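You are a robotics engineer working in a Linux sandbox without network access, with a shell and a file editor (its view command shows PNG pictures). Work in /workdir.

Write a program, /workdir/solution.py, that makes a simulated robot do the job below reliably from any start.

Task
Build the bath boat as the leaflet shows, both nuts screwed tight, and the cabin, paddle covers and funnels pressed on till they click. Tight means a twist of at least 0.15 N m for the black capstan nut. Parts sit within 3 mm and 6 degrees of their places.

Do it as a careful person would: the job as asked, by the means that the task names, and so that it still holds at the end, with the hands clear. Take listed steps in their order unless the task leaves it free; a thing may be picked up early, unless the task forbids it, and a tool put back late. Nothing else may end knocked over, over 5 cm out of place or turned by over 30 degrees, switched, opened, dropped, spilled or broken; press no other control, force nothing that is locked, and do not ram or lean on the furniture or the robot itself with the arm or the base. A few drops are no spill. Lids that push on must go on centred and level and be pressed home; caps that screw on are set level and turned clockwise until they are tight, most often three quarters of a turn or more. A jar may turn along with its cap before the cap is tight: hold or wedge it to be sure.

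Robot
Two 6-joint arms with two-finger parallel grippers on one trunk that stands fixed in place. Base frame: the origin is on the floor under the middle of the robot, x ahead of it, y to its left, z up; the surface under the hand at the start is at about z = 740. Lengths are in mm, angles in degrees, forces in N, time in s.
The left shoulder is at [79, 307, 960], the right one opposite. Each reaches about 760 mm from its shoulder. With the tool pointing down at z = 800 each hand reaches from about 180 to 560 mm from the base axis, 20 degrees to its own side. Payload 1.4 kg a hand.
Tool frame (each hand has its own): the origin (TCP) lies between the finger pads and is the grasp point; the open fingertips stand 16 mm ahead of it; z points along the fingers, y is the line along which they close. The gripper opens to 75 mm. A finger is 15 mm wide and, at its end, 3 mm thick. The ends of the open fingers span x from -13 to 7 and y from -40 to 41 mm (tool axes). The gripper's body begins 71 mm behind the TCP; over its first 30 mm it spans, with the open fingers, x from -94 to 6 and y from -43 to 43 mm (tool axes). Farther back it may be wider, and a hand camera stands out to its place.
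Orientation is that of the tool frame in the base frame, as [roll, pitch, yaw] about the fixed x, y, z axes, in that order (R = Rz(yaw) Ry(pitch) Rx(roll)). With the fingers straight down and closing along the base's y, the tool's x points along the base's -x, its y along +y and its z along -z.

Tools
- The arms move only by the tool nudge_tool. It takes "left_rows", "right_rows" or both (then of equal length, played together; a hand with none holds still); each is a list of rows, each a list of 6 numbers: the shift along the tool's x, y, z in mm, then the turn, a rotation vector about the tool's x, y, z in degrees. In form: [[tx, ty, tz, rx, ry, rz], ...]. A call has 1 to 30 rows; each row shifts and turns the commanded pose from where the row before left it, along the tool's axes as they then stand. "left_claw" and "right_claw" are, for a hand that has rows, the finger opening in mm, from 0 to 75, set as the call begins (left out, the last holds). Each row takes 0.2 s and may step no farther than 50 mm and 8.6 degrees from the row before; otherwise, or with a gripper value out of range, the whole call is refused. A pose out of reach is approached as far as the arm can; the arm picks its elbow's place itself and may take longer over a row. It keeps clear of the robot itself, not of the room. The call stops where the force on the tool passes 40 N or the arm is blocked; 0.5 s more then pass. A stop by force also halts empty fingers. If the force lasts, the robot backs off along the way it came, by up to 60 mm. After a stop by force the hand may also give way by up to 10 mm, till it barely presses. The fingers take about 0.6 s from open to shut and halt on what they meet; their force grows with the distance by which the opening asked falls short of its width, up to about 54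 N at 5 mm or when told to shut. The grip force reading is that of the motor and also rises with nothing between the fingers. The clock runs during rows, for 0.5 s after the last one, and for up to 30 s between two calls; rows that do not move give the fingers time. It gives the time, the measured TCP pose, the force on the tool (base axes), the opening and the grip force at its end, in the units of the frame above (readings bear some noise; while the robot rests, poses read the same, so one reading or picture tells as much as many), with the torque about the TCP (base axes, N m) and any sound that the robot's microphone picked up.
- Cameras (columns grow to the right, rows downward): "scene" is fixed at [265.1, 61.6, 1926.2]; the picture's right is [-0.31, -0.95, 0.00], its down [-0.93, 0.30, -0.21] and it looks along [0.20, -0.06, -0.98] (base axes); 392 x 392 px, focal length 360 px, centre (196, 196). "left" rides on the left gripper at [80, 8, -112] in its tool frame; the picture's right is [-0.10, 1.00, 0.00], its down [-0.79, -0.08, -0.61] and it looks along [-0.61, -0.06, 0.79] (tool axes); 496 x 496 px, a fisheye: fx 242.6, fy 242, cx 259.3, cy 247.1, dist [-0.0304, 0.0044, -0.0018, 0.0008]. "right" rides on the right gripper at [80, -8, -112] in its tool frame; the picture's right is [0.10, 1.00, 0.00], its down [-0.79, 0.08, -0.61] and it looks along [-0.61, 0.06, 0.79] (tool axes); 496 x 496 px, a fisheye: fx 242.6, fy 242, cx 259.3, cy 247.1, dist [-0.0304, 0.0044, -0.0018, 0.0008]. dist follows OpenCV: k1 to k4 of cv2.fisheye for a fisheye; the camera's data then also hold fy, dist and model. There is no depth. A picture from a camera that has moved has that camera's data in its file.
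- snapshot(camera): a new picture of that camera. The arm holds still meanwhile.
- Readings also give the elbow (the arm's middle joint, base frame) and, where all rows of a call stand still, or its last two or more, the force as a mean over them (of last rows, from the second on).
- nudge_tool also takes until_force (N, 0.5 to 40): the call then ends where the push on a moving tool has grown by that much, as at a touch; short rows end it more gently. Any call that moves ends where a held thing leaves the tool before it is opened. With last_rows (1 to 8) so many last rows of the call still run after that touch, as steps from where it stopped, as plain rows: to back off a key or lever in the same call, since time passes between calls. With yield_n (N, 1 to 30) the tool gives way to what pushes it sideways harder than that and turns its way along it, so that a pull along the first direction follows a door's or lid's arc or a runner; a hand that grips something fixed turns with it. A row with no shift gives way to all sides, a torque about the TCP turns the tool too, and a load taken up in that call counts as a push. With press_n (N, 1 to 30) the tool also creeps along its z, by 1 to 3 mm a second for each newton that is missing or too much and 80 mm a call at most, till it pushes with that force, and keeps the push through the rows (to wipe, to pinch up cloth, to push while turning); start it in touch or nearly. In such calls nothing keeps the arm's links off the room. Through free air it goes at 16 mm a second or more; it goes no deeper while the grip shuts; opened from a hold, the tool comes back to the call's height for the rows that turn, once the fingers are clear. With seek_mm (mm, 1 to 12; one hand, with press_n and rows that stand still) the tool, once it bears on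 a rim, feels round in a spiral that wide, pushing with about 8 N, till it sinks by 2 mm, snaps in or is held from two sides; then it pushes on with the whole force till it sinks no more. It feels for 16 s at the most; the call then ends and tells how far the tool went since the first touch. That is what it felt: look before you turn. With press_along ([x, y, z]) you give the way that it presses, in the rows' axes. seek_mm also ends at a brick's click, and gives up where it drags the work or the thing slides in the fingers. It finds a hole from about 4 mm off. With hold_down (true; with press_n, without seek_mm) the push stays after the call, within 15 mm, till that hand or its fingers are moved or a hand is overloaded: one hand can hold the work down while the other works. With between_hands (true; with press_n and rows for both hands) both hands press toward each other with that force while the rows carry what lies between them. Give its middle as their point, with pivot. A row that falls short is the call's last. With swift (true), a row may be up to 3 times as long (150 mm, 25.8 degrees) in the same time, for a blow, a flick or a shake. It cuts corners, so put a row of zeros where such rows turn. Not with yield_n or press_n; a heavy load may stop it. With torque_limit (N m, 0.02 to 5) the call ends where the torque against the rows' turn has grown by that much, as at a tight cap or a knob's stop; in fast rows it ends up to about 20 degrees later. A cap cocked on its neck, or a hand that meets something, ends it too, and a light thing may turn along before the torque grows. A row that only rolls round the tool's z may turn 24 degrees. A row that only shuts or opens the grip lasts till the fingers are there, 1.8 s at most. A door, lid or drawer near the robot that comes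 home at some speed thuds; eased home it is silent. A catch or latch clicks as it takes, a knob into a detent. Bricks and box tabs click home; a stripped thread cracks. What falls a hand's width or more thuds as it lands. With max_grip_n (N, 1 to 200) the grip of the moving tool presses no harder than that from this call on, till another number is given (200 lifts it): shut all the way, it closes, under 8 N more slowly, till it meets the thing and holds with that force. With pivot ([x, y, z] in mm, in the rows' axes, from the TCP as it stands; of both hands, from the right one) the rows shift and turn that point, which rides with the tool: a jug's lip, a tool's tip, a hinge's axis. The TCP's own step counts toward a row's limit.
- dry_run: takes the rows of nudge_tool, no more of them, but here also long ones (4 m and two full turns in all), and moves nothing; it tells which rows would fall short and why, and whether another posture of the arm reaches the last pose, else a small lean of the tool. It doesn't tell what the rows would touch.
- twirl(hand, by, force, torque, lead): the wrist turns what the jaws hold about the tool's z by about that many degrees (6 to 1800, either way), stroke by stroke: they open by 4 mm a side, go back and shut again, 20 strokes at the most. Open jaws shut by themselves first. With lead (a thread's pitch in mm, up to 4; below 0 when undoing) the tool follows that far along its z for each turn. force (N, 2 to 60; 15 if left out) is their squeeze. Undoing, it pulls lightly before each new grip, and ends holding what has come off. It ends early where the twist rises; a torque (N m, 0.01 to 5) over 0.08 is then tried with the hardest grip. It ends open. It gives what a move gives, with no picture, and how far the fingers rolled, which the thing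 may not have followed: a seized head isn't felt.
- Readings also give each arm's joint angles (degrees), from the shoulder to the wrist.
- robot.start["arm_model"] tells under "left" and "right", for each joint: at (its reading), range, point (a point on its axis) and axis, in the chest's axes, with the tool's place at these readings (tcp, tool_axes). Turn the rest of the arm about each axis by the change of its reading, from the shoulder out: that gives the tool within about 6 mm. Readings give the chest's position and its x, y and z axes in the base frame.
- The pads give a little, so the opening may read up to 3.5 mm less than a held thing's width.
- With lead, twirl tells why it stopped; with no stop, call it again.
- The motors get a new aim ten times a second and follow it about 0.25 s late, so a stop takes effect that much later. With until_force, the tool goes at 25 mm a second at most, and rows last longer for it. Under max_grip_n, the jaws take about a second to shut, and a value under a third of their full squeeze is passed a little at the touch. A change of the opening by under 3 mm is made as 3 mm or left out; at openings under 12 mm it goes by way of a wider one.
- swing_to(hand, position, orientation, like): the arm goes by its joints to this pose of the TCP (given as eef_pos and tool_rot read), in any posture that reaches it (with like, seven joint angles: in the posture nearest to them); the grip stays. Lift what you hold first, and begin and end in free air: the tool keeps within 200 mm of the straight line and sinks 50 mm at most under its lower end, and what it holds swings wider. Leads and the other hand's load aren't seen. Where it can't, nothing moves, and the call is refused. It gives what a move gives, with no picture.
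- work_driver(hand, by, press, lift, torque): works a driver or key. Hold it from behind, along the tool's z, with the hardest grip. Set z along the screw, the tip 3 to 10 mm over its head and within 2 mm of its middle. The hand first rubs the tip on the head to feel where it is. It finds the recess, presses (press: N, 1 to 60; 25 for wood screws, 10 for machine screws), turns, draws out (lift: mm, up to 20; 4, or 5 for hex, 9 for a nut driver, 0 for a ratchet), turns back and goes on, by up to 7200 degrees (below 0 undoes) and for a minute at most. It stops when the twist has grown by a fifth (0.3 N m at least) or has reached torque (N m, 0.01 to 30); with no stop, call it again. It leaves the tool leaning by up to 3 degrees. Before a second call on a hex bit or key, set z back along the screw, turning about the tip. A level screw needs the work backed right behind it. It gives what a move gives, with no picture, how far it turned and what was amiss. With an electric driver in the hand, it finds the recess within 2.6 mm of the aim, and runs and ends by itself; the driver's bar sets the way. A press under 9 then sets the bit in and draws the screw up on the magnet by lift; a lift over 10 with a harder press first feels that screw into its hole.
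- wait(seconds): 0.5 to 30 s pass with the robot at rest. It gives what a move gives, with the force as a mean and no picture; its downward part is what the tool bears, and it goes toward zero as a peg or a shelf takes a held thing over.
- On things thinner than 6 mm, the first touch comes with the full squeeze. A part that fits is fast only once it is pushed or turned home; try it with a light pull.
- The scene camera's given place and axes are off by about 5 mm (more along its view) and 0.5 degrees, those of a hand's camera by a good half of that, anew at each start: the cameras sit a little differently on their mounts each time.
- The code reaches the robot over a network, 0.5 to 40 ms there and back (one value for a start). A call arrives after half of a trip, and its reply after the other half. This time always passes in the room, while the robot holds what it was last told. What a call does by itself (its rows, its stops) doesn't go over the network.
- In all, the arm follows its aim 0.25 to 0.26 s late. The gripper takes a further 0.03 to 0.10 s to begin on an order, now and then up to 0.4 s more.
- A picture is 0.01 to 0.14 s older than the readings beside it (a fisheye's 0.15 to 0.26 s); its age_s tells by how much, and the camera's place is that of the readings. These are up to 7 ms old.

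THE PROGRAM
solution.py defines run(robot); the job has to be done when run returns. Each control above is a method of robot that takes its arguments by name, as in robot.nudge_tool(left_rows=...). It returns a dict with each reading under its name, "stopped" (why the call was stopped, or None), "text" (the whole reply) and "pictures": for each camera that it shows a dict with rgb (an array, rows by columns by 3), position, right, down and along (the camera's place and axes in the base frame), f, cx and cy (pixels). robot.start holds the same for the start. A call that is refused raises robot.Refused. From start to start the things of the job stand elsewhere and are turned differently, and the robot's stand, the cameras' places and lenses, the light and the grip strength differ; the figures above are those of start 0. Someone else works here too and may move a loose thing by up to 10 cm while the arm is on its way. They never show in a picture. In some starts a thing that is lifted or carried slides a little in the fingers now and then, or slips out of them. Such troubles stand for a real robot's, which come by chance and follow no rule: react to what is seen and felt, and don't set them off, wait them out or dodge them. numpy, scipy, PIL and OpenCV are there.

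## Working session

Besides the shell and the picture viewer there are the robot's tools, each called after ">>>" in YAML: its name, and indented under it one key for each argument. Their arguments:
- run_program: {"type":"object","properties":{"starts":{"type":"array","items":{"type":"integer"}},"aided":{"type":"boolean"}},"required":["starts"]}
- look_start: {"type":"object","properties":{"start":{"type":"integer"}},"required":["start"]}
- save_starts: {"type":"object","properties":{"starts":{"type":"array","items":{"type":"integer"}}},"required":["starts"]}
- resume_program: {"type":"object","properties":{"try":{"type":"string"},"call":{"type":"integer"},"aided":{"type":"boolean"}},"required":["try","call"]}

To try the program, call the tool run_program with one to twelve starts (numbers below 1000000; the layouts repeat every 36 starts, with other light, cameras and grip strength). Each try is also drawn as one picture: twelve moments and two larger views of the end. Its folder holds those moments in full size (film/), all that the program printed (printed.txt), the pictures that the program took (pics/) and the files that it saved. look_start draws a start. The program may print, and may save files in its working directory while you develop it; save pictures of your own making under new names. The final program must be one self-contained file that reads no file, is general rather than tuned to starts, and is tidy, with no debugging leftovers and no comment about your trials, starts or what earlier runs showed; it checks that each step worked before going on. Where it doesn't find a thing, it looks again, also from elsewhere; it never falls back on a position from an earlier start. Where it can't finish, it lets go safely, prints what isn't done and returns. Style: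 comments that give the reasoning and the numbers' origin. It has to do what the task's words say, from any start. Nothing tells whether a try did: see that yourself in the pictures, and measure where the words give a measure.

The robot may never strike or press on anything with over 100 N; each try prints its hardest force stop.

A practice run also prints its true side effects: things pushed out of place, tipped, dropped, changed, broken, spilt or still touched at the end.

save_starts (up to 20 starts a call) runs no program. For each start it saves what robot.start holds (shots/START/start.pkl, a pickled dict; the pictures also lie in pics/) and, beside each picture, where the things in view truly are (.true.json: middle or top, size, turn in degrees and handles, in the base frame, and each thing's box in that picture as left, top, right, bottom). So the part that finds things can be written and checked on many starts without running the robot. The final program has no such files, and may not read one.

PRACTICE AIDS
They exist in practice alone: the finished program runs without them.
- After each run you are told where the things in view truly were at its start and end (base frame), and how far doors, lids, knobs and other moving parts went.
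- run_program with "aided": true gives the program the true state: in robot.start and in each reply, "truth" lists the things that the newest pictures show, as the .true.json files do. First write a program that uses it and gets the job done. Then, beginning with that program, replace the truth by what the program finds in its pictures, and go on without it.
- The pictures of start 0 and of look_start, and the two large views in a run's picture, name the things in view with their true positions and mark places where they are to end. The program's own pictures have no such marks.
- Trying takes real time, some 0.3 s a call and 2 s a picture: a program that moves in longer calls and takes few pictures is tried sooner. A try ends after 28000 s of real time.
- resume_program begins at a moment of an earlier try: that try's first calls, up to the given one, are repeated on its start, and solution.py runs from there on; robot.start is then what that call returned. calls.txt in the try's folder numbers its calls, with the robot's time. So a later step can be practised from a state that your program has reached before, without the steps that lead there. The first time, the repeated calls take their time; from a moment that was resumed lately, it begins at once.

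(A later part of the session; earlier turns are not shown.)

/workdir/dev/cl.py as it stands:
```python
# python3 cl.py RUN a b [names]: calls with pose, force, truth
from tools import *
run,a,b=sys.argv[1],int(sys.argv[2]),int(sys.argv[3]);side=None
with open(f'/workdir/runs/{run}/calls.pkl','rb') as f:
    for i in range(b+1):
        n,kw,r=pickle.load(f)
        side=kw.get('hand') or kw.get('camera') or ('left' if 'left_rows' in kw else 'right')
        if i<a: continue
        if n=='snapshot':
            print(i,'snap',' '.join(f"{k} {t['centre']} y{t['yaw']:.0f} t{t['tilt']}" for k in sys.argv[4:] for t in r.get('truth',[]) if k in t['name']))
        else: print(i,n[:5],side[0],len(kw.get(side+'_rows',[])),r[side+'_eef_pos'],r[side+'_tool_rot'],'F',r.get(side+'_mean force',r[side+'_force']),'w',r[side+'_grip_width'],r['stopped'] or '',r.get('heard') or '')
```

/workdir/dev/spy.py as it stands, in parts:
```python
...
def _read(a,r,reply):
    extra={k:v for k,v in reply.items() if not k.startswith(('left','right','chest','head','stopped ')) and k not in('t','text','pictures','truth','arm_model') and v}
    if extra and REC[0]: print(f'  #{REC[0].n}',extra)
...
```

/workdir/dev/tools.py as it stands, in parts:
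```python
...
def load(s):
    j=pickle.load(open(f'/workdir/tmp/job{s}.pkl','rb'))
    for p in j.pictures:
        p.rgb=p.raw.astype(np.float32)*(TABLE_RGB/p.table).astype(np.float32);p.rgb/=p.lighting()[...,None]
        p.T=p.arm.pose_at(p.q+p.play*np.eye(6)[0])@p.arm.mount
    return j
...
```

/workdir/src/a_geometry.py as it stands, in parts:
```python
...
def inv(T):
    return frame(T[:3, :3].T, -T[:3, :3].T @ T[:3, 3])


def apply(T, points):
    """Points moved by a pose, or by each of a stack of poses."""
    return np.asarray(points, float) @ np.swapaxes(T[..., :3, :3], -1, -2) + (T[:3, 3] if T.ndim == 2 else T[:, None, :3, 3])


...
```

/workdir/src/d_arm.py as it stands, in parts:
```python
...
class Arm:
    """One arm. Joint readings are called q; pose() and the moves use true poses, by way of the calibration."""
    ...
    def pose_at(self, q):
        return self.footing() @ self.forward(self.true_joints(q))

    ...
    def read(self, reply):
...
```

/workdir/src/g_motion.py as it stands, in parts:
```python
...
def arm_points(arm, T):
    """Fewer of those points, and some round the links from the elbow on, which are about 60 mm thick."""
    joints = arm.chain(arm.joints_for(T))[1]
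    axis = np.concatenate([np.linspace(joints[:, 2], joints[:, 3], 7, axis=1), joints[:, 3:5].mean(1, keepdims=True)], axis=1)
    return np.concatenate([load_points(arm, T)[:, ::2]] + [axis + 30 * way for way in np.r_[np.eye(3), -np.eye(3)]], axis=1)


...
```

View /workdir/tmp/m.png

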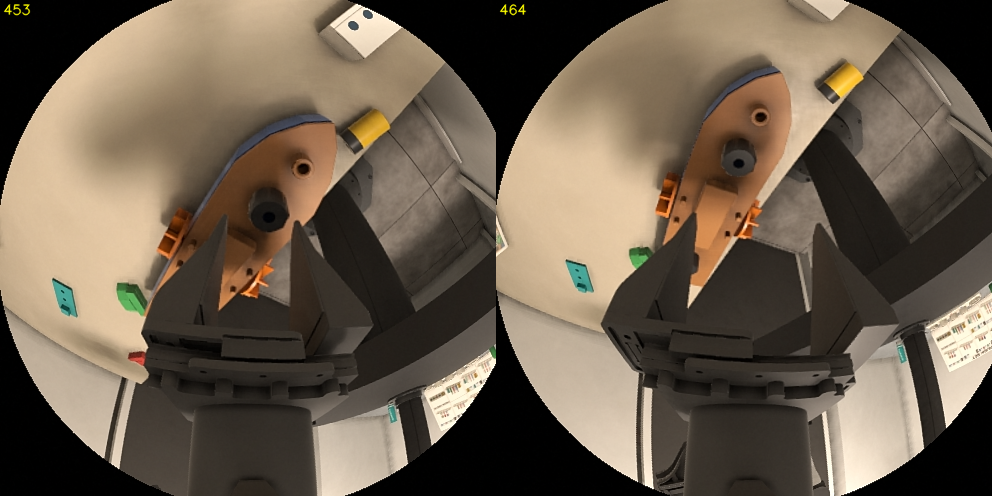

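```bash
cd /workdir; for s in 1 2 3 4 6 7 8 10; do grep -n -B4 -A1 SETBACK runs/028_start$s/log.txt | sed -E 's/ +/ /g; s/\[ /[/g; s/ \]/]/g' | cut -c1-130 | awk -v s=$s 'BEGIN{RS="--\n"} !/in the way|ballast bar does|cover does not go|missed the second|second nut does not/{print "## " s; printf "%s", $0}'; done | head -150
```

```text
## 1
93- cpu 4
94-== 4 ballast bar call 179
95- pick ballast bar left at [219. 10.] lean 30 w 17.6 skew 0 cost 5.4 call 179
96- #184 see l bar 1.00/115
97: SETBACK the arm fell short
98- pick ballast bar left at [219. 9.] lean 20 w 17.6 skew 0 cost 5.4 call 189
## 1
176- insert deck lean 0 call 308
177- vantage 31 [490. 403.] 1.0 324 159
178- #311 see l deck 1.23/575 hull! 0.00/0
179- #312 see r hull 1.27/283 deck 1.24/333
180: SETBACK the arm fell short
181- insert deck lean 0 call 316
182- vantage 31 [490. 401.] 1.0 324 159
183- #320 see l deck 1.26/618 hull! 0.00/5
184- #321 see r hull 1.28/286 deck 1.24/334
185: SETBACK the arm fell short
186- put deck at [268. 56.] lean 0 call 323
## 1
447- misfit 2 [0.3 -0.2 0.9 0.2 1.2 0.]
448- #772 see r deck 1.36/455 hull! 0.00/0 cover 1.23/155
449- #775 see r deck 1.38/479 hull 0.99/31 cover 1.32/110
450- #777 {'stopped': 'stopped in row 4 (right hand): the force on the tool passed its limit at 40 N (the readings are from after 
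451: SETBACK stopped in row 4 (right hand): the force on the tool passed its limit at 40 N (the readings are from after the stop);
452- #778 {'stops so far': '1, the hardest at 40 N'}
## 1
478- pushed left 35 [-2.5 5.3 -12.6] [-1.3 0.1 35.3]
479- #799 {'stops so far': '1, the hardest at 40 N'}
480- #800 {'stops so far': '1, the hardest at 40 N'}
481- #801 {'stops so far': '1, the hardest at 40 N'}
482: SETBACK the red cover does not click
483- #802 {'stops so far': '1, the hardest at 40 N'}
## 1
509- pushed left 35 [-1.1 0.7 -12.5] [-2.5 0.6 33.8]
510- #823 {'stops so far': '1, the hardest at 40 N'}
511- #824 {'stops so far': '1, the hardest at 40 N'}
512- #825 {'stops so far': '1, the hardest at 40 N'}
513: SETBACK the red cover does not click
514- #826 {'stops so far': '1, the hardest at 40 N'}
## 1
539- pushed right 35 [-1.7 -1.1 -9.2] [0.1 0.8 36.3]
540- #846 {'stops so far': '1, the hardest at 40 N'}
541- #847 {'stops so far': '1, the hardest at 40 N'}
542- #848 {'stops so far': '1, the hardest at 40 N'}
543: SETBACK the red cover does not click
544- #849 {'stops so far': '1, the hardest at 40 N'}
## 1
568- pushed right 35 [0.1 -7.7 -9.7] [-1.3 -1.2 37.1]
569- #868 {'stops so far': '1, the hardest at 40 N'}
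570- #869 {'stops so far': '1, the hardest at 40 N'}
571- #870 {'stops so far': '1, the hardest at 40 N'}
572: SETBACK the red cover does not click
573- #871 {'stops so far': '1, the hardest at 40 N'}
## 1
599- pushed left 35 [1.8 6.7 -12.] [-0.9 -0.7 36.8]
600- #892 {'stops so far': '1, the hardest at 40 N'}
601- #893 {'stops so far': '1, the hardest at 40 N'}
602- #894 {'stops so far': '1, the hardest at 40 N'}
603: SETBACK the red cover does not click
604- #895 {'stops so far': '1, the hardest at 40 N'}
## 1
629- pushed right 35 [-0.2 -2.1 -9.5] [-0.8 -1. 35.7]
630- #915 {'stops so far': '1, the hardest at 40 N'}
631- #916 {'stops so far': '1, the hardest at 40 N'}
632- #917 {'stops so far': '1, the hardest at 40 N'}
633: SETBACK the red cover does not click
634- FAILED red cover the red cover does not click
## 2
336- #590 see l cover 1.24/315
337- held: span 55.5 pinch [0.2 -0. 10.] planned [0. 0. 11.] turned [-0. 2.3 0.2]
338- insert green cover lean 12 call 590
339- vantage 80 [133. 348.] 1.0 306 147
340: SETBACK the arm fell short
341- insert green cover lean 12 call 595
## 3
150- insert deck lean 20 call 255
151- vantage 80 [626. 306.] 0.98 289 184
152- #258 see l deck 1.25/663 hull! 0.00/0
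153- #259 see r hull 1.29/142 deck 1.14/420
154: SETBACK the boat is not where it was
155- find hull call 261
## 3
239-== 7 second nut call 405
240- pick second nut left at [326. 368.] lean 0 w 26 skew 0 cost 0.1 call 405
241- #408 see l nut 1.21/140
242- #411 see l nut! 0.06/171
243: SETBACK the second nut is not where it was
244- find second nut call 414
## 4
610- there [0.4 0.1 2.5] [0.4 -0.4 0.] [-0. -0.2 1.5]
611- #986 see l deck 1.28/299 hull 1.28/143 cabin 1.01/198 roof 0.83/360 funne 1.28/221
612- #987 see r deck 1.24/235 hull! 0.00/0 cabin 1.11/59 roof 1.39/261 funne 1.13/225
613- misfit 2 [0.7 -2.3 5.7 0.7 0.2 -0.]
614: SETBACK the first funnel does not sit right
615- pick first funnel right at [404. -32.] lean 10 w 21.2 skew 0 cost 0.3 call 990
## 6
160- insert first nut lean 11 call 255
161- vantage 44 [30. 69.] 0.98 287 122
162- #258 see l nut 1.09/129 deck 1.25/432 hull! 0.00/0
163- #259 see r deck 1.14/337 hull 1.15/83 nut 1.10/33
164: SETBACK the arm fell short
165- insert first nut lean 12 call 266
## 6
390- pick red cover left at [423. 284.] lean 10 w 56.0 skew 0 cost 2.4 call 656
391- #659 see l cover 1.21/267
392- #661 see l cover 1.26/308
393- #663 {'stopped': 'stopped in row 2 (left hand): the force on the tool passed its limit at 40 N (the readings are from after t
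394: SETBACK stopped in row 2 (left hand): the force on the tool passed its limit at 40 N (the readings are from after the stop); 
395- #664 {'stops so far': '1, the hardest at 40 N'}
## 6
402- #670 see l cover 1.30/304
403- #671 {'stops so far': '1, the hardest at 40 N'}
404- #672 {'stops so far': '1, the hardest at 40 N'}
405- #673 {'stopped': 'stopped in row 8 (left hand): the held thing left the tool; the commanded pose is now the measured one', 's
406: SETBACK stopped in row 8 (left hand): the held thing left the tool; the commanded pose is now the measured one
407- #674 {'stops so far': '1, the hardest at 40 N'}
## 6
439- #701 {'stops so far': '1, the hardest at 40 N'}
440- #702 see l cover 1.29/310
441- #703 {'stops so far': '1, the hardest at 40 N'}
442- #704 {'stops so far': '1, the hardest at 40 N'}
443: SETBACK the fingers missed the red cover
444- #705 {'stops so far': '1, the hardest at 40 N'}
## 6
689- pushed left 35 [-0.6 0.4 -10.2] [-1.7 1.4 36.5]
690- #892 {'stops so far': '1, the hardest at 40 N'}
691- #893 {'stops so far': '1, the hardest at 40 N'}
692- #894 {'stops so far': '1, the hardest at 40 N'}
693: SETBACK the second funnel does not click
694- #895 {'stops so far': '1, the hardest at 40 N'}
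## 7
363-== 8 cabin call 618
364- pick cabin right at [350. -193.] lean 0 w 35.6 skew 0 cost 12.0 call 618
365- #620 see r cabin 1.03/741
366- #626 see r cabin 0.73/1165
367: SETBACK the fingers missed the cabin
368- pick cabin right at [354. -192.] lean 10 w 34.0 skew 0 cost 12.0 call 633
369- #635 see r cabin! 0.23/615
370: SETBACK the cabin is not where it was
371- find cabin call 638
## 7
373- found at [346. -224. 760.] up [0. 1. 0.] call 642
374- pick cabin right at [346. -224.] lean 0 w 35.6 skew 0 cost 14.0 call 642
375- #644 see r cabin 0.91/832
376- #648 see r cabin 0.56/1149
377: SETBACK the fingers missed the cabin
378- pick cabin right at [352. -236.] lean 18 w 34.0 skew 0 cost 12.2 call 655
## 8
395-== 9 green cover call 675
```

```bash
cd /workdir; sed -i "s/'head','stopped ')/'head','stopped ','stops so')/" dev/spy.py; cd dev; export OMP_NUM_THREADS=1; python3 cl.py 028_start1 770 779 red | cut -c1-130; echo; python3 cl.py 028_start6 657 676 red | cut -c1-130; echo; cat > fs.py <<'E'
# all replies that fell short
from tools import *
import glob,re
for d in sorted(glob.glob(f'/workdir/runs/{sys.argv[1]}*')):
  try:
    with open(d+'/calls.pkl','rb') as f:
        i=-1
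        while True:
            n,kw,r=pickle.load(f);i+=1
            if 'as far as the arm can' in r.get('text',''):
                s='left' if 'left_rows' in kw else 'right'
                print(d[-7:],i,s[0],len(kw[s+'_rows']),r[s+'_eef_pos'],np.round(r[s+'_joint angles']).astype(int).tolist(),[l for l in r['text'].split('\n') if 'as far as' in l][0][:260])
  except (EOFError,FileNotFoundError): pass
E
python3 fs.py 028
```

```text
770 nudge l 24 [295.4, 348.2, 1049.0] [-179.6, 13.0, -167.8] F [1.69, 0.26, 1.77] w 74.6  
771 nudge r 8 [425.4, -14.9, 854.5] [174.5, 2.8, 160.0] F [-0.17, 0.22, 0.58] w 41.7  
772 snap red [432.0, -19.0, 796.0] y-104 t0
773 nudge r 2 [425.0, -15.1, 849.6] [174.7, 2.3, 159.7] F [-0.52, -0.18, 0.2] w 0.0  
774 nudge r 10 [423.1, -13.9, 822.8] [175.1, 1.6, 159.5] F [-0.1, -0.11, 0.76] w 0.0  
775 snap red [432.0, -19.0, 796.0] y-104 t0
776 nudge r 5 [424.2, -14.5, 821.3] [175.0, 1.7, 159.4] F [0.03, -0.27, 4.87] w 0.0  
777 nudge r 6 [424.7, -15.2, 821.6] [174.9, 1.7, 159.3] F [0.8, 1.3, 1.3] w 0.0 stopped in row 4 (right hand): the force on the to
778 swing r 0 [424.6, -15.0, 821.8] [174.9, 1.7, 159.3] F [-0.8, -0.3, 0.0] w 0.0  
779 nudge r 2 [424.5, -14.9, 821.7] [174.9, 1.7, 159.3] F [0.1, 0.2, 0.09] w 12.1  

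657 nudge l 30 [409.1, 306.8, 802.2] [-175.4, 9.0, 94.8] F [-0.4, 0.4, -1.4] w 71.6  
658 nudge l 3 [409.4, 306.5, 802.2] [-175.5, 9.1, 94.7] F [0.85, 0.05, -0.43] w 71.6  
659 snap red [412.0, 286.0, 749.0] y-180 t0
660 nudge l 5 [409.7, 297.9, 774.9] [-175.9, 8.6, 92.7] F [0.41, 0.16, 0.64] w 71.6  
661 snap red [412.0, 286.0, 749.0] y-180 t0
662 nudge l 4 [408.5, 297.2, 756.4] [-176.0, 8.3, 94.2] F [-0.08, 0.34, 0.45] w 71.6  
663 nudge l 2 [409.5, 297.1, 759.5] [-176.4, 8.0, 94.2] F [-0.1, 0.16, 2.05] w 55.6 stopped in row 2 (left hand): the force on the
664 swing l 0 [409.3, 296.9, 759.6] [-176.3, 8.0, 94.2] F [0.6, 0.7, 1.5] w 55.6  
665 nudge l 2 [409.4, 297.4, 759.5] [-176.3, 8.0, 94.3] F [0.19, -0.08, 0.4] w 67.6  
666 nudge l 6 [404.5, 299.0, 787.5] [-175.3, 7.9, 94.5] F [-0.18, -0.68, -0.93] w 67.6  
667 nudge l 6 [404.0, 305.2, 799.1] [-174.8, 8.0, 93.9] F [0.06, -0.84, -1.25] w 72.4  
668 snap red [412.0, 286.0, 749.0] y-179 t0
669 nudge l 5 [409.1, 299.4, 775.8] [-176.0, 8.1, 94.0] F [-0.1, 0.52, 0.91] w 72.4  
670 snap red [412.0, 286.0, 749.0] y-179 t0
671 nudge l 4 [408.0, 296.4, 755.9] [-175.7, 7.7, 94.1] F [-0.11, 0.4, 0.71] w 72.4  
672 nudge l 2 [409.1, 296.2, 757.0] [-176.2, 7.3, 94.1] F [-0.69, 0.25, 2.41] w 56.8  
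673 nudge l 10 [412.3, 296.4, 788.7] [-176.7, 7.3, 94.0] F [0.4, -0.3, 0.0] w 8.6 stopped in row 8 (left hand): the held thing lef
674 swing l 0 [412.1, 296.4, 788.6] [-176.6, 7.3, 94.0] F [-0.1, 0.2, 0.7] w 0.2  
675 nudge l 2 [412.2, 296.5, 788.6] [-176.6, 7.3, 94.0] F [0.22, 0.13, 0.0] w 12.2  
676 nudge l 6 [407.7, 298.1, 815.9] [-175.5, 7.1, 94.3] F [0.16, -0.05, -0.86] w 12.2  

_start1 185 l 6 [221.0, 1.8, 783.0] [52, 29, 0, 117, 34, 56, -97] left hand out of reach, approached as far as the arm can: row 4 (row 4: the arm would meet the robot's body; short by 5.0 mm and 0.0 degrees)
_start1 313 l 10 [378.4, -11.3, 822.5] [47, 50, 0, 68, 62, 86, -57] left hand out of reach, approached as far as the arm can: row 5 (row 5: the arm would meet the other arm; short by 3.0 mm and 0.0 degrees)
_start1 322 l 10 [377.8, -13.7, 833.3] [47, 50, 0, 66, 63, 85, -57] left hand out of reach, approached as far as the arm can: row 4 (row 4: the arm would meet the other arm; short by 7.0 mm and 1.0 degrees)
start10 96 r 17 [208.9, -335.3, 784.8] [-42, 26, 0, 139, 39, 74, 38] right hand out of reach, approached as far as the arm can: row 15 (row 15: the arm would meet the robot's body; short by 3.0 mm and 4.0 degrees)
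_start2 592 r 22 [550.5, -111.3, 916.5] [15, 33, 0, 83, 35, 57, -89] right hand out of reach, approached as far as the arm can: row 19 (row 19: the arm would meet the other arm; short by 23.0 mm and 7.0 degrees)
_start6 260 l 10 [375.5, 92.1, 832.7] [44, 40, 0, 89, 59, 101, -66] left hand out of reach, approached as far as the arm can: row 5 (row 5: the arm would meet the other arm; short by 5.0 mm and 1.0 degrees)
_start8 820 l 9 [394.1, 5.0, 809.1] [44, 48, 0, 76, 57, 111, 82] left hand out of reach, approached as far as the arm can: row 1 (row 1: the arm would meet the other arm; short by 3.0 mm and 0.0 degrees)
_start8 824 l 6 [394.1, 4.9, 809.1] [44, 48, 0, 76, 57, 111, 82] left hand out of reach, approached as far as the arm can: row 1 (row 1: the arm would meet the other arm; short by 9.0 mm and 0.0 degrees)
_start8 828 l 6 [394.1, 4.9, 809.2] [44, 48, 0, 76, 57, 111, 82] left hand out of reach, approached as far as the arm can: row 1 (row 1: the arm would meet the other arm; short by 7.0 mm and 0.0 degrees)
_start8 832 l 6 [394.1, 4.9, 809.1] [44, 48, 0, 76, 57, 111, 82] left hand out of reach, approached as far as the arm can: row 1 (row 1: the arm would meet the other arm; short by 9.0 mm and 0.0 degrees)
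_start8 836 l 6 [394.1, 4.9, 809.2] [44, 48, 0, 76, 57, 111, 82] left hand out of reach, approached as far as the arm can: row 1 (row 1: the arm would meet the other arm; short by 8.0 mm and 0.0 degrees)
_start8 840 l 6 [394.1, 4.9, 809.1] [44, 48, 0, 76, 57, 111, 82] left hand out of reach, approached as far as the arm can: row 1 (row 1: the arm would meet the other arm; short by 9.0 mm and 0.0 degrees)
```

```bash
cd /workdir/dev; export OMP_NUM_THREADS=1; python3 - <<'E'
from tools import *
with open('/workdir/runs/028_start1/calls.pkl','rb') as f:
    for i in range(800):
        n,kw,r=pickle.load(f)
        if i==777: print(r['text'][:1500]);print(np.array(kw['right_rows']))
        if i>776 and n=='snapshot': print(i,[t['centre'] for t in r['truth'] if 'red' in t['name']],r.get('heard'))
E
./lg 028_6 10 "stops so|hover|home|push" | head -50; python3 lk.py 028_start6 661 670 702 half=90 raw=1 cols=6 N=240
```

```text
t: 1571.8
left_eef_pos: [295.7, 347.7, 1048.8]
left_tool_rot: [-179.5, 12.9, -167.8]
left_force: [0.4, 0.0, 0.1]
left_torque: [-0.02, 0.0, -0.03]
left_grip_width: 74.6
left_grip_force: 0.0
left_joint angles: [-11.8, -7.1, 0.0, 94.5, 79.6, 89.6, 0.4]
left_elbow: [48.0, 297.0, 1222.2]
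right_eef_pos: [424.7, -15.2, 821.6]
right_tool_rot: [174.9, 1.7, 159.3]
right_force: [0.8, 1.3, 1.3]
right_torque: [0.0, 0.01, -0.02]
right_grip_width: 0.0
right_grip_force: 0.0
right_joint angles: [33.0, 50.1, 0.0, 69.2, 55.7, 88.3, 53.7]
right_elbow: [246.9, -179.1, 1130.1]
right joints allow a turn about the tool's z of: [60.0, -180.0]
chest position: [0.1, -0.2, 960.0]
chest axes: [[1.0, 0.0, 0.0], [0.0, 1.0, 0.0], [0.0, 0.0, 1.0]]
heard: snap
stops so far: 1, the hardest at 40 N
stopped in row 4 (right hand): the force on the tool passed its limit at 40 N (the readings are from after the stop); the commanded pose is now the measured one
[[ 1.4  -5.11  7.73  1.28  0.23 -0.03]
 [ 1.46 -5.06  7.71  1.28  0.23 -0.04]
 [ 1.52 -5.01  7.7   1.28  0.23 -0.05]
 [ 1.58 -4.96  7.68  1.28  0.23 -0.07]
 [ 0.    0.    0.    0.    0.    0.  ]
 [ 0.    0.    0.    0.    0.    0.  ]]
782 [[433.0, -19.0, 795.0]] None
785 [[433.0, -19.0, 795.0]] None
788 [[433.0, -19.0, 795.0]] None
791 [[433.0, -19.0, 795.0]] None
== 10 red cover call 638
 pick red cover left at [326 438] lean 10 w 56.0 skew 0 cost 5.5 call 638
 #640 see l cover 1.27/253
 #642 see l cover 1.27/273
 #647 see l cover 1.27/287
 held: span 55.6 pinch [-1 0.2 9.3] planned [0 0 8] turned [0 -0.7 0.1]
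 put red cover at [424 284] lean 11 call 647
 #649 see l cover 1.26/299
 #656 see l cover 1.20/254
 pick red cover left at [423 284] lean 10 w 56.0 skew 0 cost 2.4 call 656
 #659 see l cover 1.21/267
 #661 see l cover 1.26/308
 SETBACK stopped in row 2 (left hand): the force on the tool passed its limit at 40 N (the readings are from a
 pick red cover left at [423 284] lean 10 w 56.0 skew 0 cost 4.4 call 666
 #668 see l cover 1.26/273
 #670 see l cover 1.30/304
 SETBACK stopped in row 8 (left hand): the held thing left the tool; the commanded pose is now the measured on
 find red cover call 676
 sightings red cover [(0.87, 424, 284, 748)]
 found at [425 285 749] up [0 0 1] call 680
 pick red cover left at [425 285] lean 10 w 56.0 skew 0 cost 5.5 call 680
 #682 see l cover 1.18/234
 #684 see l cover 1.27/274
 #688 see l cover 1.29/293
 held: span 56.4 pinch [-0.8 -0.1 9.7] planned [0 0 8] turned [-0.6 -1.1 0.1]
 put red cover at [424 344] lean 11 call 688
 #690 see l cover 1.25/189
 #696 see l cover 1.15/247
 pick red cover left at [427 347] lean 10 w 56.0 skew 0 cost 2.4 call 696
 #699 see l cover 1.27/267
 #702 see l cover 1.29/310
 SETBACK the fingers missed the red cover
 pick red cover left at [427 347] lean 10 w 56.0 skew 0 cost 4.4 call 707
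 #709 see l cover 1.29/274
 #711 see l cover 1.25/306
 #715 see l cover 1.23/299
 held: span 55.6 pinch [1.6 -0 9.3] planned [0 0 8] turned [0.2 0.5 -0.1]
 insert red cover lean 11 call 715
 vantage 80 [70 334] 0.89 254 180
 #719 see l cover 1.27/259 deck 1.32/515 hull 1.00/33
 #720 see r deck 1.11/219 hull! 0.00/0 cover 1.23/55
 #722 see l cover 1.30/139 deck 1.26/696 hull 0.88/45
 #723 see r deck 1.24/171 hull! 0.00/0 cover 1.16/45
 #725 see l cover 1.35/138 deck 1.20/590 hull 0.85/42
 #726 see r deck 1.25/206 hull! 0.00/0 cover 1.29/46
 #728 see l cover 1.32/145 deck 1.21/565 hull 0.89/42
 #729 see r deck 1.27/206 hull! 0.00/0 cover 1.14/52
 #731 see l cover 1.33/142 deck 1.23/585 hull 0.88/42
 #732 see r deck 1.28/204 hull! 0.00/0 cover 1.31/47
 down [0.3 -0.1 -4.2] [-0.1 -0.2 0.7]
```

View /workdir/tmp/m.png

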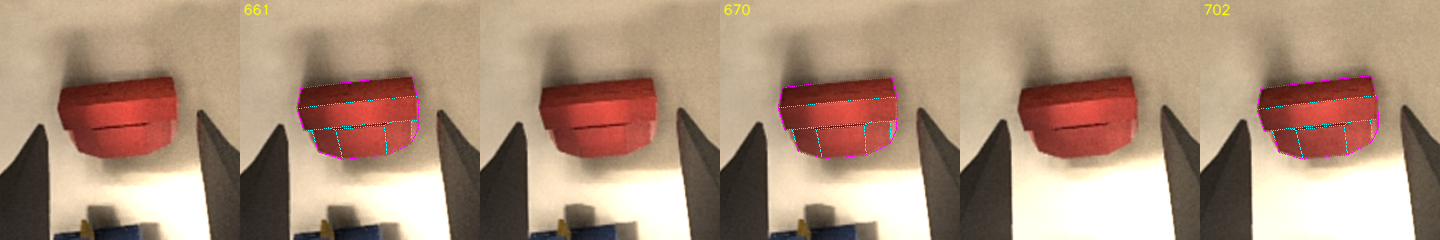

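```bash
cd /workdir/dev; export OMP_NUM_THREADS=1; ./lg 028_6 13 "stops so|hover|see " | tail -22; python3 cl.py 028_start6 880 915 funnel | grep snap; echo; ./lg 028_4 12 "hover|see " | tail -18;  python3 cl.py 028_start4 980 1000 funnel | grep snap; echo; ./lg 028_3 5 "see l" | head -24 | tail -14
```

```text
== 13 second funnel call 848
 pick second funnel right at [375 -167] lean 40 w 21.2 skew 0 cost 5.5 call 848
 held: span 20.8 pinch [-0.4 -0 11.7] planned [0 0 11] turned [0 -1.1 -0]
 insert second funnel lean 49 call 860
 vantage 80 [127 155] 1.0 225 175
 down [0.3 -0.5 -5.7] [0 -0.1 1]
 home [0.7 -0.2 1.6] [-0.3 -0.7 1.7]
 there [0.5 0.1 1.8] [-0.1 0.2 -0.1] [-0.3 -0.7 1.7]
 misfit 2 [-0 -0.1 1.5 -0 0.2 -0]
 pushed left 10 [4.4 -4.2 -1.6] [-1.5 -0.4 14.7]
 pushed left 18 [2.5 -2.5 -3.1] [-1.6 1.2 21]
 pushed left 25 [0.5 0.2 -9] [-0.9 1.4 26.2]
 pushed left 31 [-0.3 0.1 -9.8] [-2.3 1.4 32.1]
 pushed left 35 [-0.6 0.4 -10.2] [-1.7 1.4 36.5]
 SETBACK the second funnel does not click
 misfit 2 [-0.6 0.5 2.5 0.4 0.6 0]
 pushed right 10 [4.1 3.2 -2.3] [-1 -1 12.6]
 pushed right 18 [2.9 2.1 -3.8] [-1.2 -1.3 19.9]
 pushed right 25 [0.4 -0.8 -10.9] [-1.2 -1.5 25.1]
 pushed right 31 [-1 -2.6 -12.6] [-1.8 -1.7 30.4]
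 TRUE second funnel [0.9 -0.2 0.5] yaw 16.0 tilt 0 hull [392.0, 32.0, 770.0] -83.0
 cpu 10
882 snap funnel [389.0, 50.0, 846.0] y56 t0 funnel [392.0, 22.0, 847.0] y-73 t0
885 snap funnel [389.0, 50.0, 846.0] y56 t0 funnel [392.0, 22.0, 847.0] y-73 t0
896 snap funnel [389.0, 50.0, 846.0] y56 t0 funnel [392.0, 22.0, 847.0] y-67 t0
898 snap funnel [389.0, 50.0, 846.0] y56 t0 funnel [392.0, 22.0, 847.0] y-67 t0
901 snap funnel [389.0, 50.0, 846.0] y56 t0 funnel [392.0, 22.0, 847.0] y-67 t0
904 snap funnel [389.0, 50.0, 846.0] y56 t0 funnel [392.0, 22.0, 847.0] y-67 t0
909 nudge r 6 [390.0, 14.4, 869.2] [-173.0, 1.4, -47.0] F [-1.75, -1.7, 30.43] w 0.0  snap
914 snap funnel [389.0, 50.0, 846.0] y56 t0 funnel [393.0, 22.0, 846.0] y-67 t0

 down [-0.4 -0.6 -5.3] [0.6 0.3 0.9]
 home [0.2 -0.1 2.5] [-0 -0.2 1.5]
 there [0.4 0.1 2.5] [0.4 -0.4 0] [-0 -0.2 1.5]
 misfit 2 [0.7 -2.3 5.7 0.7 0.2 -0]
 SETBACK the first funnel does not sit right
 pick first funnel right at [404 -32] lean 10 w 21.2 skew 0 cost 0.3 call 990
 held: span 21.1 pinch [-1.2 -0.2 7.1] planned [0 0 8] turned [0.3 -0.9 0.1]
 insert first funnel lean 11 call 1001
 vantage 80 [78 154] 0.96 205 91
 down [0.1 -0.8 -5.6] [0.4 0.4 0.7]
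 home [0.5 -0.6 3.3] [0.1 0.6 2.9]
 there [0.2 -0.6 3.4] [-0.3 -0.3 -0.2] [0.1 0.6 2.9]
 misfit 2 [0.2 -0.3 1.6 -0.9 0.1 -0]
 pushed right 10 [2.3 1.1 -1.3] [0.3 -0.5 12.9]
 #1027 {'heard': 'snap'}
 pushed right 18 [-0.5 -1 -3.9] [-0.7 -0.7 20.8]
 TRUE first funnel [-0.2 -0.7 0.5] yaw -167.0 tilt 0 hull [403.0, -10.0, 770.0] 85.0
 cpu 14
981 snap funnel [280.0, -136.0, 751.0] y10 t90 funnel [402.0, -29.0, 847.0] y-76 t1
982 snap funnel [280.0, -136.0, 751.0] y10 t90 funnel [402.0, -29.0, 847.0] y-76 t1
986 snap funnel [280.0, -136.0, 751.0] y10 t90 funnel [402.0, -29.0, 847.0] y-87 t0
987 snap funnel [280.0, -136.0, 751.0] y10 t90 funnel [402.0, -29.0, 847.0] y-87 t0
994 snap funnel [280.0, -136.0, 751.0] y10 t90 funnel [402.0, -29.0, 847.0] y-87 t0
996 snap funnel [280.0, -136.0, 751.0] y10 t90 funnel [402.0, -29.0, 847.0] y-87 t0

 insert deck lean 20 call 268
 vantage 80 [632 306] 0.98 289 184
 #275 see r hull 1.29/161 deck 1.19/478
 #278 see r hull 1.25/135 deck 1.11/440
 hover [0 0] [-1.1 1.2 0.6] [0.3 0.3 0.1] [-0.1 -0.4 0.3]
 #281 see r hull 1.23/135 deck 1.17/425
 hover [0 0] [-0.5 0.3 3] [-0.1 0.2 -0.2] [0.2 -0.3 0.2]
 down [-0.1 -0.1 -6.1] [-0.5 0.1 0]
 home [-0.2 0.2 1] [0.1 -0.4 0.1]
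 #285 see r hull 1.21/118 deck 1.17/382
 there [0.1 -0.3 1.2] [-0.3 0.3 -0.1] [0.1 -0.4 0.1]
 #289 see r hull 1.22/144 deck 1.22/482
 misfit 2 [0.2 0 0.7 -0.3 -0.1 -0.2]
 TRUE deck [0 0 0.9] yaw 0.0 tilt 0 hull [402.0, 12.0, 770.0] 90.0
```

```bash
cd /workdir/dev; export OMP_NUM_THREADS=1; cat harness.py | head -60; python3 - <<'E'
from tools import *
from scipy.spatial.distance import cdist
class R:
    start=pickle.load(open('/workdir/shots/0/start.pkl','rb'))
arms=[Arm(R,s) for s in('left','right')]
for run,ns in (('028_start1',(313,322)),('028_start2',(592,)),('028_start6',(260,)),('028_start8',(820,))):
  ds=[]
  with open(f'/workdir/runs/{run}/calls.pkl','rb') as f:
    for i in range(max(max(ns)+1,800)):
        n,kw,r=pickle.load(f)
        if n!='nudge_tool': continue
        P=[]
        for a in arms: a.read(r);P.append(arm_points(a,a.pose_at(a.q)[None])[0])
        D=cdist(*P);k=np.unravel_index(D.argmin(),D.shape);ds.append(int(D.min()))
        if i in ns: print(run,i,int(D.min()),[(j-len(p),apply(inv(a.pose_at(a.q)),p[j]).round()) for a,p,j in zip(arms,P,k)])
  print(sorted(ds)[:40:2])
E
```

```text
import pickle,cv2,numpy as np,time,traceback,copy
cv2.setNumThreads(1)
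def pack(r):
    r=dict(r)
    if r.get('pictures'):
        r['pictures']={k:{**p,'rgb':cv2.imencode('.png',np.asarray(p['rgb']),[cv2.IMWRITE_PNG_COMPRESSION,1])[1]} for k,p in r['pictures'].items()}
    return r
def unpack(r):
    r=dict(r)
    if r.get('pictures'):
        r['pictures']={k:{**p,'rgb':cv2.imdecode(p['rgb'],cv2.IMREAD_COLOR)} for k,p in r['pictures'].items()}
    return r
class Recorder:
    """Logs every call and its reply to calls.pkl (a stream of pickles)."""
    def __init__(s,robot):
        s.seen=[];s.robot=robot;s.start=robot.start;s.Refused=robot.Refused;s.n=0;s.f=open('calls.pkl','wb');s.put('start',{},robot.start);s.last=robot.start
    def put(s,name,kw,r): pickle.dump((name,kw,pack(r)),s.f);s.f.flush()
    def __getattr__(s,name):
        if name.startswith('__'): raise AttributeError(name)
        def call(**kw):
            r=getattr(s.robot,name)(**kw);s.n+=1;s.put(name,kw,r);s.last=r if 't' in r else s.last;s.seen=r.get('truth') or s.seen;return r
        return call
def stream(path):
    L=[]
    with open(path,'rb') as f:
        while True:
            try: L.append(pickle.load(f))
            except EOFError: return L
class Ended(BaseException): pass
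class Replay:
    class Refused(Exception): pass
    def __init__(s,run,n=0):
        s.L=stream(f'/workdir/runs/{run}/calls.pkl');s.start=unpack(s.L[0][2]);s.n=n
    def __getattr__(s,name):
        if name.startswith('__'): raise AttributeError(name)
        def call(**kw):
            k=s.n+1
            while k<len(s.L) and s.L[k][0]!='snapshot': k+=1
            if name!='snapshot':
                k-=1
                while s.L[k][0]=='snapshot': k-=1
                return {**s.L[k][2],'stopped':None,'text':''}
            if k>=len(s.L): raise Ended(k)
            s.n=k;return unpack(s.L[k][2])
        return call
028_start1 313 53 [(np.int64(-199), array([ -94.,   46., -151.])), (np.int64(-154), array([-65.,  60., -57.]))]
028_start1 322 49 [(np.int64(-199), array([ -94.,   46., -151.])), (np.int64(-154), array([-65.,  60., -57.]))]
[47, 49, 51, 53, 54, 55, 60, 60, 61, 65, 66, 70, 71, 72, 72, 72, 72, 72, 74, 74]
028_start2 592 66 [(np.int64(-242), array([ -94.,  -46., -205.])), (np.int64(-240), array([-94., -46., -98.]))]
[46, 53, 53, 56, 56, 57, 57, 57, 58, 59, 60, 61, 65, 65, 65, 66, 66, 67, 67, 70]
028_start6 260 54 [(np.int64(-199), array([ -94.,   46., -151.])), (np.int64(-109), array([ 10.,  60., -57.]))]
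[45, 46, 48, 49, 50, 53, 54, 55, 57, 58, 59, 59, 62, 62, 63, 65, 68, 69, 70, 71]
028_start8 820 69 [(np.int64(-233), array([ -18.,  -46., -205.])), (np.int64(-154), array([-65.,  60., -57.]))]
[52, 52, 53, 53, 54, 55, 56, 58, 58, 58, 59, 60, 60, 61, 62, 63, 63, 63, 64, 64]
```

```bash
cd /workdir/dev; export OMP_NUM_THREADS=1; ./lg 028_7 8 "stops so|hover|home|down" | head -60 | grep -Ev "see .* 1\.[0-9]+/"; ./lg 028_10 2 | head -24; grep -h -A4 "pick cabin" ../runs/02[68]*/log.txt | grep -E "pick|SETB" | sed -E 's/ +/ /g' | cut -c1-80 | head -40;  python3 lk.py 028_start7 620 626 644 648 half=130 cols=4 N=340
```

```text
== 8 cabin call 618
 pick cabin right at [350 -193] lean 0 w 35.6 skew 0 cost 12.0 call 618
 #626 see r cabin 0.73/1165
 SETBACK the fingers missed the cabin
 pick cabin right at [354 -192] lean 10 w 34.0 skew 0 cost 12.0 call 633
 #635 see r cabin! 0.23/615
 SETBACK the cabin is not where it was
 find cabin call 638
 sightings cabin [(0.88, 345, -223, 759)]
 found at [346 -224 760] up [0 1 0] call 642
 pick cabin right at [346 -224] lean 0 w 35.6 skew 0 cost 14.0 call 642
 #644 see r cabin 0.91/832
 #648 see r cabin 0.56/1149
 SETBACK the fingers missed the cabin
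 pick cabin right at [352 -236] lean 18 w 34.0 skew 0 cost 12.2 call 655
 held: span 33.3 pinch [-2 -0.1 2.6] planned [0 0 8] turned [-0.3 -0.5 0.3]
 put cabin at [328 -244] lean 1 call 666
 pick cabin left at [326 -245] lean 40 w 35.6 skew 0 cost 8.5 call 674
 #677 see l cabin 0.97/395
 held: span 35.2 pinch [4.9 -0.8 14.2] planned [0 0 13.5] turned [1.8 0.4 3]
 put cabin at [472 344] lean 50 call 689
 pick cabin left at [475 348] lean 10 w 39.0 skew 0 cost 0.6 call 702
 #712 see l cabin 0.91/449
 held: span 38.7 pinch [-4.7 0 5.9] planned [0 0 8] turned [0.5 -1.7 -0]
 insert cabin lean 8 call 712
 vantage 80 [385 492] 1.0 221 123
 there [-0.5 0.4 2.7] [-0.4 0.3 -0.1] [0.4 -0.4 0.6]
 misfit 2 [-0.3 0.4 1.4 0.1 -0.2 -0.1]
 pushed right 10 [2.5 -2.6 -0.7] [-0.8 -1.4 14.4]
 #739 {'heard': 'snap'}
 pushed right 18 [1.5 -3.4 -3] [-1.1 -1.7 22.2]
 TRUE cabin [1 -0.3 0] yaw 0.0 tilt 0 hull [414.0, 6.0, 770.0] -84.0
 cpu 25
== 2 rudder call 82
 pick rudder right at [197 -305] lean 32 w 27 skew 36 cost 14.8 call 82
 #84 see r rudde 0.73/184
 #86 see r rudde 0.78/175
 SETBACK the fingers missed the rudder
 pick rudder right at [198 -304] lean 27 w 27 skew -24 cost 15.5 call 93
 #95 see r rudde 1.24/187
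 SETBACK the arm fell short
 pick rudder right at [203 -313] lean 27 w 27 skew 36 cost 18.8 call 100
 #102 see r rudde 1.18/156
 #104 see r rudde 1.15/234
 SETBACK the fingers missed the rudder
 pick rudder right at [202 -314] lean 27 w 27 skew 36 cost 20.8 call 111
 #113 see r rudde 1.13/158
 #116 see r rudde 1.22/226
 #122 see r rudde 0.90/175
 held: span 28.3 pinch [-1.9 0.1 18.5] planned [-0 0 13.5] turned [-24.9 -5.2 26.4]
 put rudder at [328 -364] lean 36 call 122
 #125 see r rudde 1.19/205
 #131 see r rudde 1.00/192
 pick rudder right at [325 -367] lean 32 w 27 skew 0 cost 7.2 call 131
 #133 see r rudde 0.80/187
 #137 see r rudde 1.08/180
 #143 see r rudde 1.09/170
 pick cabin right at [ 390. -389.] lean 0 w 34.0 skew 0 cost 11.4 call 534
 pick cabin right at [ 388. -292.] lean 40 w 35.6 skew 0 cost 7.3 call 552
 pick cabin right at [ 356. -133.] lean 0 w 39.0 skew 0 cost 0.1 call 63
 pick cabin right at [ 408. -154.] lean 0 w 35.6 skew 0 cost 1.1 call 62
 SETBACK the cabin is not where it was
 pick cabin right at [ 407. -156.] lean 0 w 34.0 skew 0 cost 1.1 call 73
 pick cabin right at [ 266. -125.] lean 0 w 34.0 skew 0 cost 12.5 call 633
 pick cabin left at [ 326. -221.] lean 40 w 35.6 skew 0 cost 8.4 call 650
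 pick cabin left at [425. 284.] lean 0 w 39.0 skew 0 cost 1.3 call 671
 pick cabin right at [ 356. -133.] lean 0 w 39.0 skew 0 cost 0.1 call 62
 pick cabin right at [ 436. -305.] lean 10 w 39.0 skew 0 cost 0.5 call 575
 pick cabin right at [ 292. -460.] lean 0 w 39.0 skew 0 cost 3.6 call 797
 SETBACK the cabin is not where it was
 pick cabin right at [ 295. -446.] lean 0 w 34.0 skew 0 cost 13.7 call 806
 pick cabin right at [ 473. -183.] lean 40 w 35.6 skew 0 cost 7.5 call 824
 pick cabin right at [ 424. -221.] lean 10 w 39.0 skew 0 cost 0.5 call 841
 pick cabin right at [ 262. -389.] lean 10 w 35.6 skew 0 cost 11.0 call 511
 pick cabin right at [ 281. -235.] lean 40 w 35.6 skew 0 cost 6.9 call 531
 pick cabin right at [ 301. -130.] lean 10 w 34.0 skew 0 cost 11.8 call 521
 pick cabin right at [ 329. -303.] lean 0 w 35.6 skew 0 cost 11.7 call 539
 pick cabin right at [ 328. -305.] lean 40 w 35.6 skew 0 cost 7.6 call 558
 pick cabin right at [ 408. -304.] lean 0 w 34.0 skew 0 cost 12.3 call 502
 pick cabin right at [ 377. -291.] lean 40 w 35.6 skew 0 cost 8.2 call 524
 pick cabin right at [ 377. -292.] lean 10 w 39.0 skew 0 cost 0.4 call 544
 pick cabin right at [ 415. -336.] lean 20 w 34.0 skew 0 cost 12.6 call 509
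 pick cabin left at [569. -50.] lean 40 w 35.6 skew 0 cost 7.4 call 530
 pick cabin left at [535. 175.] lean 10 w 39.0 skew 0 cost 0.5 call 555
 pick cabin right at [ 350. -193.] lean 0 w 35.6 skew 0 cost 12.0 call 618
 SETBACK the fingers missed the cabin
 pick cabin right at [ 354. -192.] lean 10 w 34.0 skew 0 cost 12.0 call 633
 SETBACK the cabin is not where it was
 pick cabin right at [ 346. -224.] lean 0 w 35.6 skew 0 cost 14.0 call 642
 SETBACK the fingers missed the cabin
 pick cabin right at [ 352. -236.] lean 18 w 34.0 skew 0 cost 12.2 call 655
 pick cabin left at [ 326. -245.] lean 40 w 35.6 skew 0 cost 8.5 call 674
 pick cabin left at [475. 348.] lean 10 w 39.0 skew 0 cost 0.6 call 702
 pick cabin right at [420. -39.] lean 0 w 34.0 skew 0 cost 1.1 call 62
 pick cabin right at [ 473. -269.] lean 0 w 35.6 skew 0 cost 11.8 call 599
 pick cabin right at [ 556. -185.] lean 40 w 35.6 skew 0 cost 7.7 call 616
 pick cabin right at [ 522. -233.] lean 0 w 39.0 skew 0 cost 0.1 call 635
```

View /workdir/tmp/m.png

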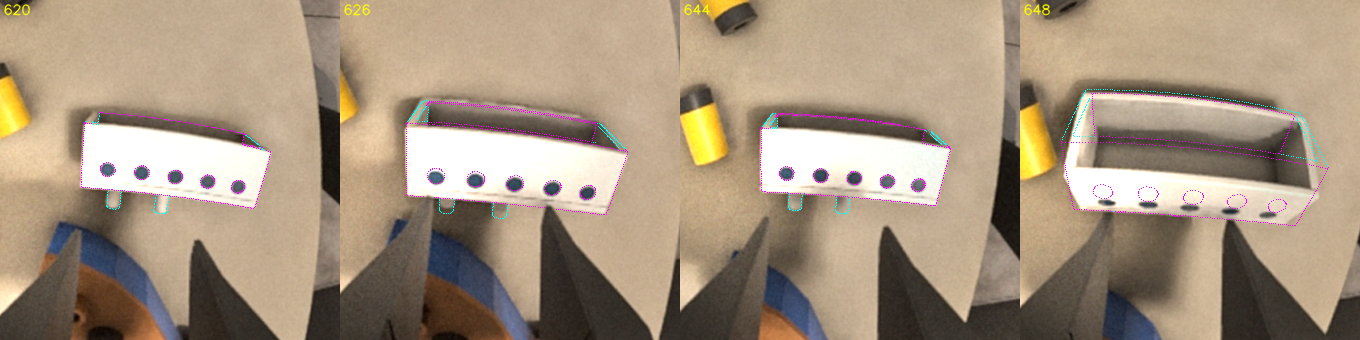

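```bash
cd /workdir; for d in runs/02[4-8]_*; do grep -B1 "is not where it was" $d/log.txt | grep -E "!" | sed "s|^|${d#runs/}|" ; done | cut -c1-100; grep -h -A1 "== 1 moor" runs/028*/log.txt | grep -v "^--\|==" | cut -c1-70; grep -c "pick hull" runs/028*/log.txt; ls runs/028_start3; cat runs/028_start3/printed.txt | tail -3; cat dev/t_q.py; ls shots | tr '\n' ' '
```

```text
026_start0  #273 see nut! 0.34/0.24/180
026_start1  #174 see bar! 0.35/0.32/169
026_start1  #184 see bar! 0.31/0.25/175
026_start2  #247 see deck 0.84/0.57/648 hull! 0.00/0.00/0
026_start2  #262 see deck 0.84/0.58/681 hull! 0.00/0.00/0
026_start2  #370 see deck 0.89/0.82/603 hull! 0.00/0.00/0
026_start2  #416 see deck 0.87/0.72/711 hull! 0.00/0.00/0
026_start2  #430 see deck 0.87/0.73/711 hull! 0.00/0.00/0
026_start2  #453 see nut! 0.34/0.30/166
026_start2  #464 see nut! 0.37/0.32/165
026_start2  #475 see nut! 0.25/0.19/168
026_start5  #66 see cabin! 0.56/0.15/969
026_start5  #203 see bar! 0.50/0.14/204
026_start5  #235 see bar! 0.24/0.21/117
026_start5  #300 see bar! 0.49/0.13/167
026_start5  #351 see deck 0.80/0.64/691 hull! 0.00/0.00/0
026_start5  #366 see deck 0.78/0.70/695 hull! 0.00/0.00/0
026_start5  #713 see cover! 0.04/0.04/275
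026_start7  #468 see deck 0.86/0.72/688 hull! 0.00/0.00/0
028_start10  #799 see r cabin! 0.28/380
028_start3  #411 see l nut! 0.06/171
028_start7  #635 see r cabin! 0.23/615
 pick cabin right at [ 356. -133.] lean 0 w 39.0 skew 0 cost 0.1 call 
 pick hull right at [365. -58.] lean 0 w 4 skew 0 cost 0.1 call 62
 pick first nut left at [411.  80.] lean 0 w 26 skew 0 cost 0.1 call 6
 pick rudder right at [ 419. -114.] lean 2 w 27 skew 0 cost 0.1 call 6
 pick wheelhouse right at [368. -22.] lean 0 w 31 skew 0 cost 0.1 call
 pick green cover left at [371. 154.] lean 10 w 56.0 skew 0 cost 0.1 c
 pick first funnel right at [404. -49.] lean 0 w 21.2 skew 0 cost 0.1 
 pick cabin right at [420. -39.] lean 0 w 34.0 skew 0 cost 1.1 call 62
runs/028_start1/log.txt:1
runs/028_start10/log.txt:1
runs/028_start2/log.txt:1
runs/028_start3/log.txt:1
runs/028_start4/log.txt:1
runs/028_start6/log.txt:1
runs/028_start7/log.txt:1
runs/028_start8/log.txt:1
calls.pkl
calls.txt
film
film.png
log.txt
looks.pkl
pics
printed.txt
solution.py
state0.pkl
state1.pkl
state10.pkl
state11.pkl
state12.pkl
state13.pkl
state14.pkl
state15.pkl
state16.pkl
state17.pkl
state2.pkl
state3.pkl
state4.pkl
state5.pkl
state6.pkl
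state7.pkl
state8.pkl
state9.pkl
0:63 1:100 2:153 3:180 4:245 5:290 6:405 7:521 8:602 9:641 10:720 11:744 12:790 13:859 14:884 15:910 16:940 17:942
failed []
# offline feasibility of the whole plan on the saved starts (true poses)
from tools import *
import os
GR={};TT=[]
def fake(s):
    st=pickle.load(open(f'/workdir/shots/{s}/start.pkl','rb'))
    j=Job(SimpleNamespace(start=st));TR=truths(s);rng=np.random.default_rng(s)
    for th in j.things:
        if th.name in TR:
            t=TR[th.name];P=true_poses(t,th)
            if 'funnel' in th.name: P=[frame(turn(z=t['yaw'])@turn(x=t['tilt']),t['centre'])@shift(*-th.shape.middle)]
            if th.name=='wheels': P=[frame(turn(z=t['yaw']),t['centre'])]
            th.T=laid_flat(th,P[0] if 'cover' not in th.name else P[s%2],th.stands)
    if 'wheels' in TR and 'mast' in TR: j.part['holder'].T=shift(*TR['wheels']['centre'][:2],740)@turn(z=TR['mast']['yaw'])
    j.table=Table(j.world,[]);j.table.ground=(grown(j.table.ground.astype(np.uint8),16)>0)&(depth_in(j.table.room)>40)
    return j
def play(j,th,goal,lean=55):
    if th.T is None: return '-'
    if th.shape not in GR: GR[th.shape]=Grips(th)
    g=GR[th.shape];o=''
    for _ in range(6):
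        r=Route(j.table,th,g,goal);h=r.first_hold();c=h.cost
        if not np.isfinite(c):
            try:
                arm,touch,way=j.table.tow(th);o+=f'TOW{arm.side[0]}{np.degrees(np.arccos(-(th.T@touch)[2,2])):.0f}({way[0]:.0f},{way[1]:.0f}) ';th.T=shift(*way)@th.T;continue
            except Setback: pass
            if goal is not None: th.T=goal
            return o+'XXX'
        arm=h.arm;th.T=shift(*th.middle())@turn(z=h.skew)@shift(*-th.middle())@th.T;o+='~'*(h.skew!=0);T=th.T@h.pose;ln=lambda T:int(round(np.degrees(np.arccos(-T[2,2].clip(-1,1)))))
        th.T=inv(T)@th.T;th.holder=arm;arm.opening=arm.span=h.width;arm.held=th;arm.planned=h
        S_=r.best_stop();P,sym=S_.pose,S_.symmetry;o+=f'{arm.side[0].upper()}{ln(T)}>{ln(P@inv(th.T))}'+(f'w{h.width:.0f}' if len(th.pinches)>1 else '')+' '
        if sym is not None and os.environ.get('V'):
            sl=[x for x in SLOTS if x.part==th.name]
            if sl:
                sl=sl[0];tool=lambda h:raised(P,h)@inv(th.T);arm.q=arm.joints_for(tool(sl.depth+18));w=j.world.other(arm);w.q=w.parked;w.opening=75;t0=time.time();print(th.name[-6:],o,end='')
                vantage(j.world,j.table.relief(),arm,j.part[sl.base],[tool(sl.depth),tool(0),tool(sl.depth+30),tool(0)@shift(z=-50)]);TT.append(time.time()-t0)
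        th.T=P;th.holder=arm.held=None
        if sym is not None or goal is None: return o
    return o+'LOOP'
if __name__=='__main__':
  for s in map(int,sys.argv[1:]):
    j=fake(s);hull=j.part['hull'];t0=time.time();GR={t.shape:GR[t.name] for t in j.things if t.name in GR}
    B,block=j.table.berth(hull,[j.part['holder'],j.part['deck']])
    o=[f'{s}: ({hull.T[0,3]:.0f},{hull.T[1,3]:.0f},{heading(hull.T[:,0]):.0f})'+('' if B is None else f'->({B[0,3]:.0f},{B[1,3]:.0f},{heading(B[:,0]):.0f})')]
    for th in block: o.append('clr '+th.name.split()[-1][:4]+' '+play(j,th,None))
    if B is not None: o.append('hull '+play(j,hull,B))
    for sl in SLOTS:
        th=j.part[sl.part]
        if j.part[sl.base].T is None: continue
        goal=j.part[sl.base].T@sl.T
        o.append(sl.part.split()[-1][:4]+' '+play(j,th,goal,3 if 'nut' in sl.part else 55));th.T=goal
    GR={t.name:GR[t.shape] for t in j.things if t.shape in GR}
    print('|'.join(o if os.environ.get('ALL') else o[:1]+[x for x in o[1:] if 'XXX' in x or '~' in x or 'LOOP' in x or 'TOW' in x or x.count('>')>2 or x[:4]=='deck']),f'{time.time()-t0:.0f}s {sum(TT):.0f}',flush=True)
0 1 10 11 12 13 14 15 16 17 18 19 2 3 4 5 6 7 8 9 
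```

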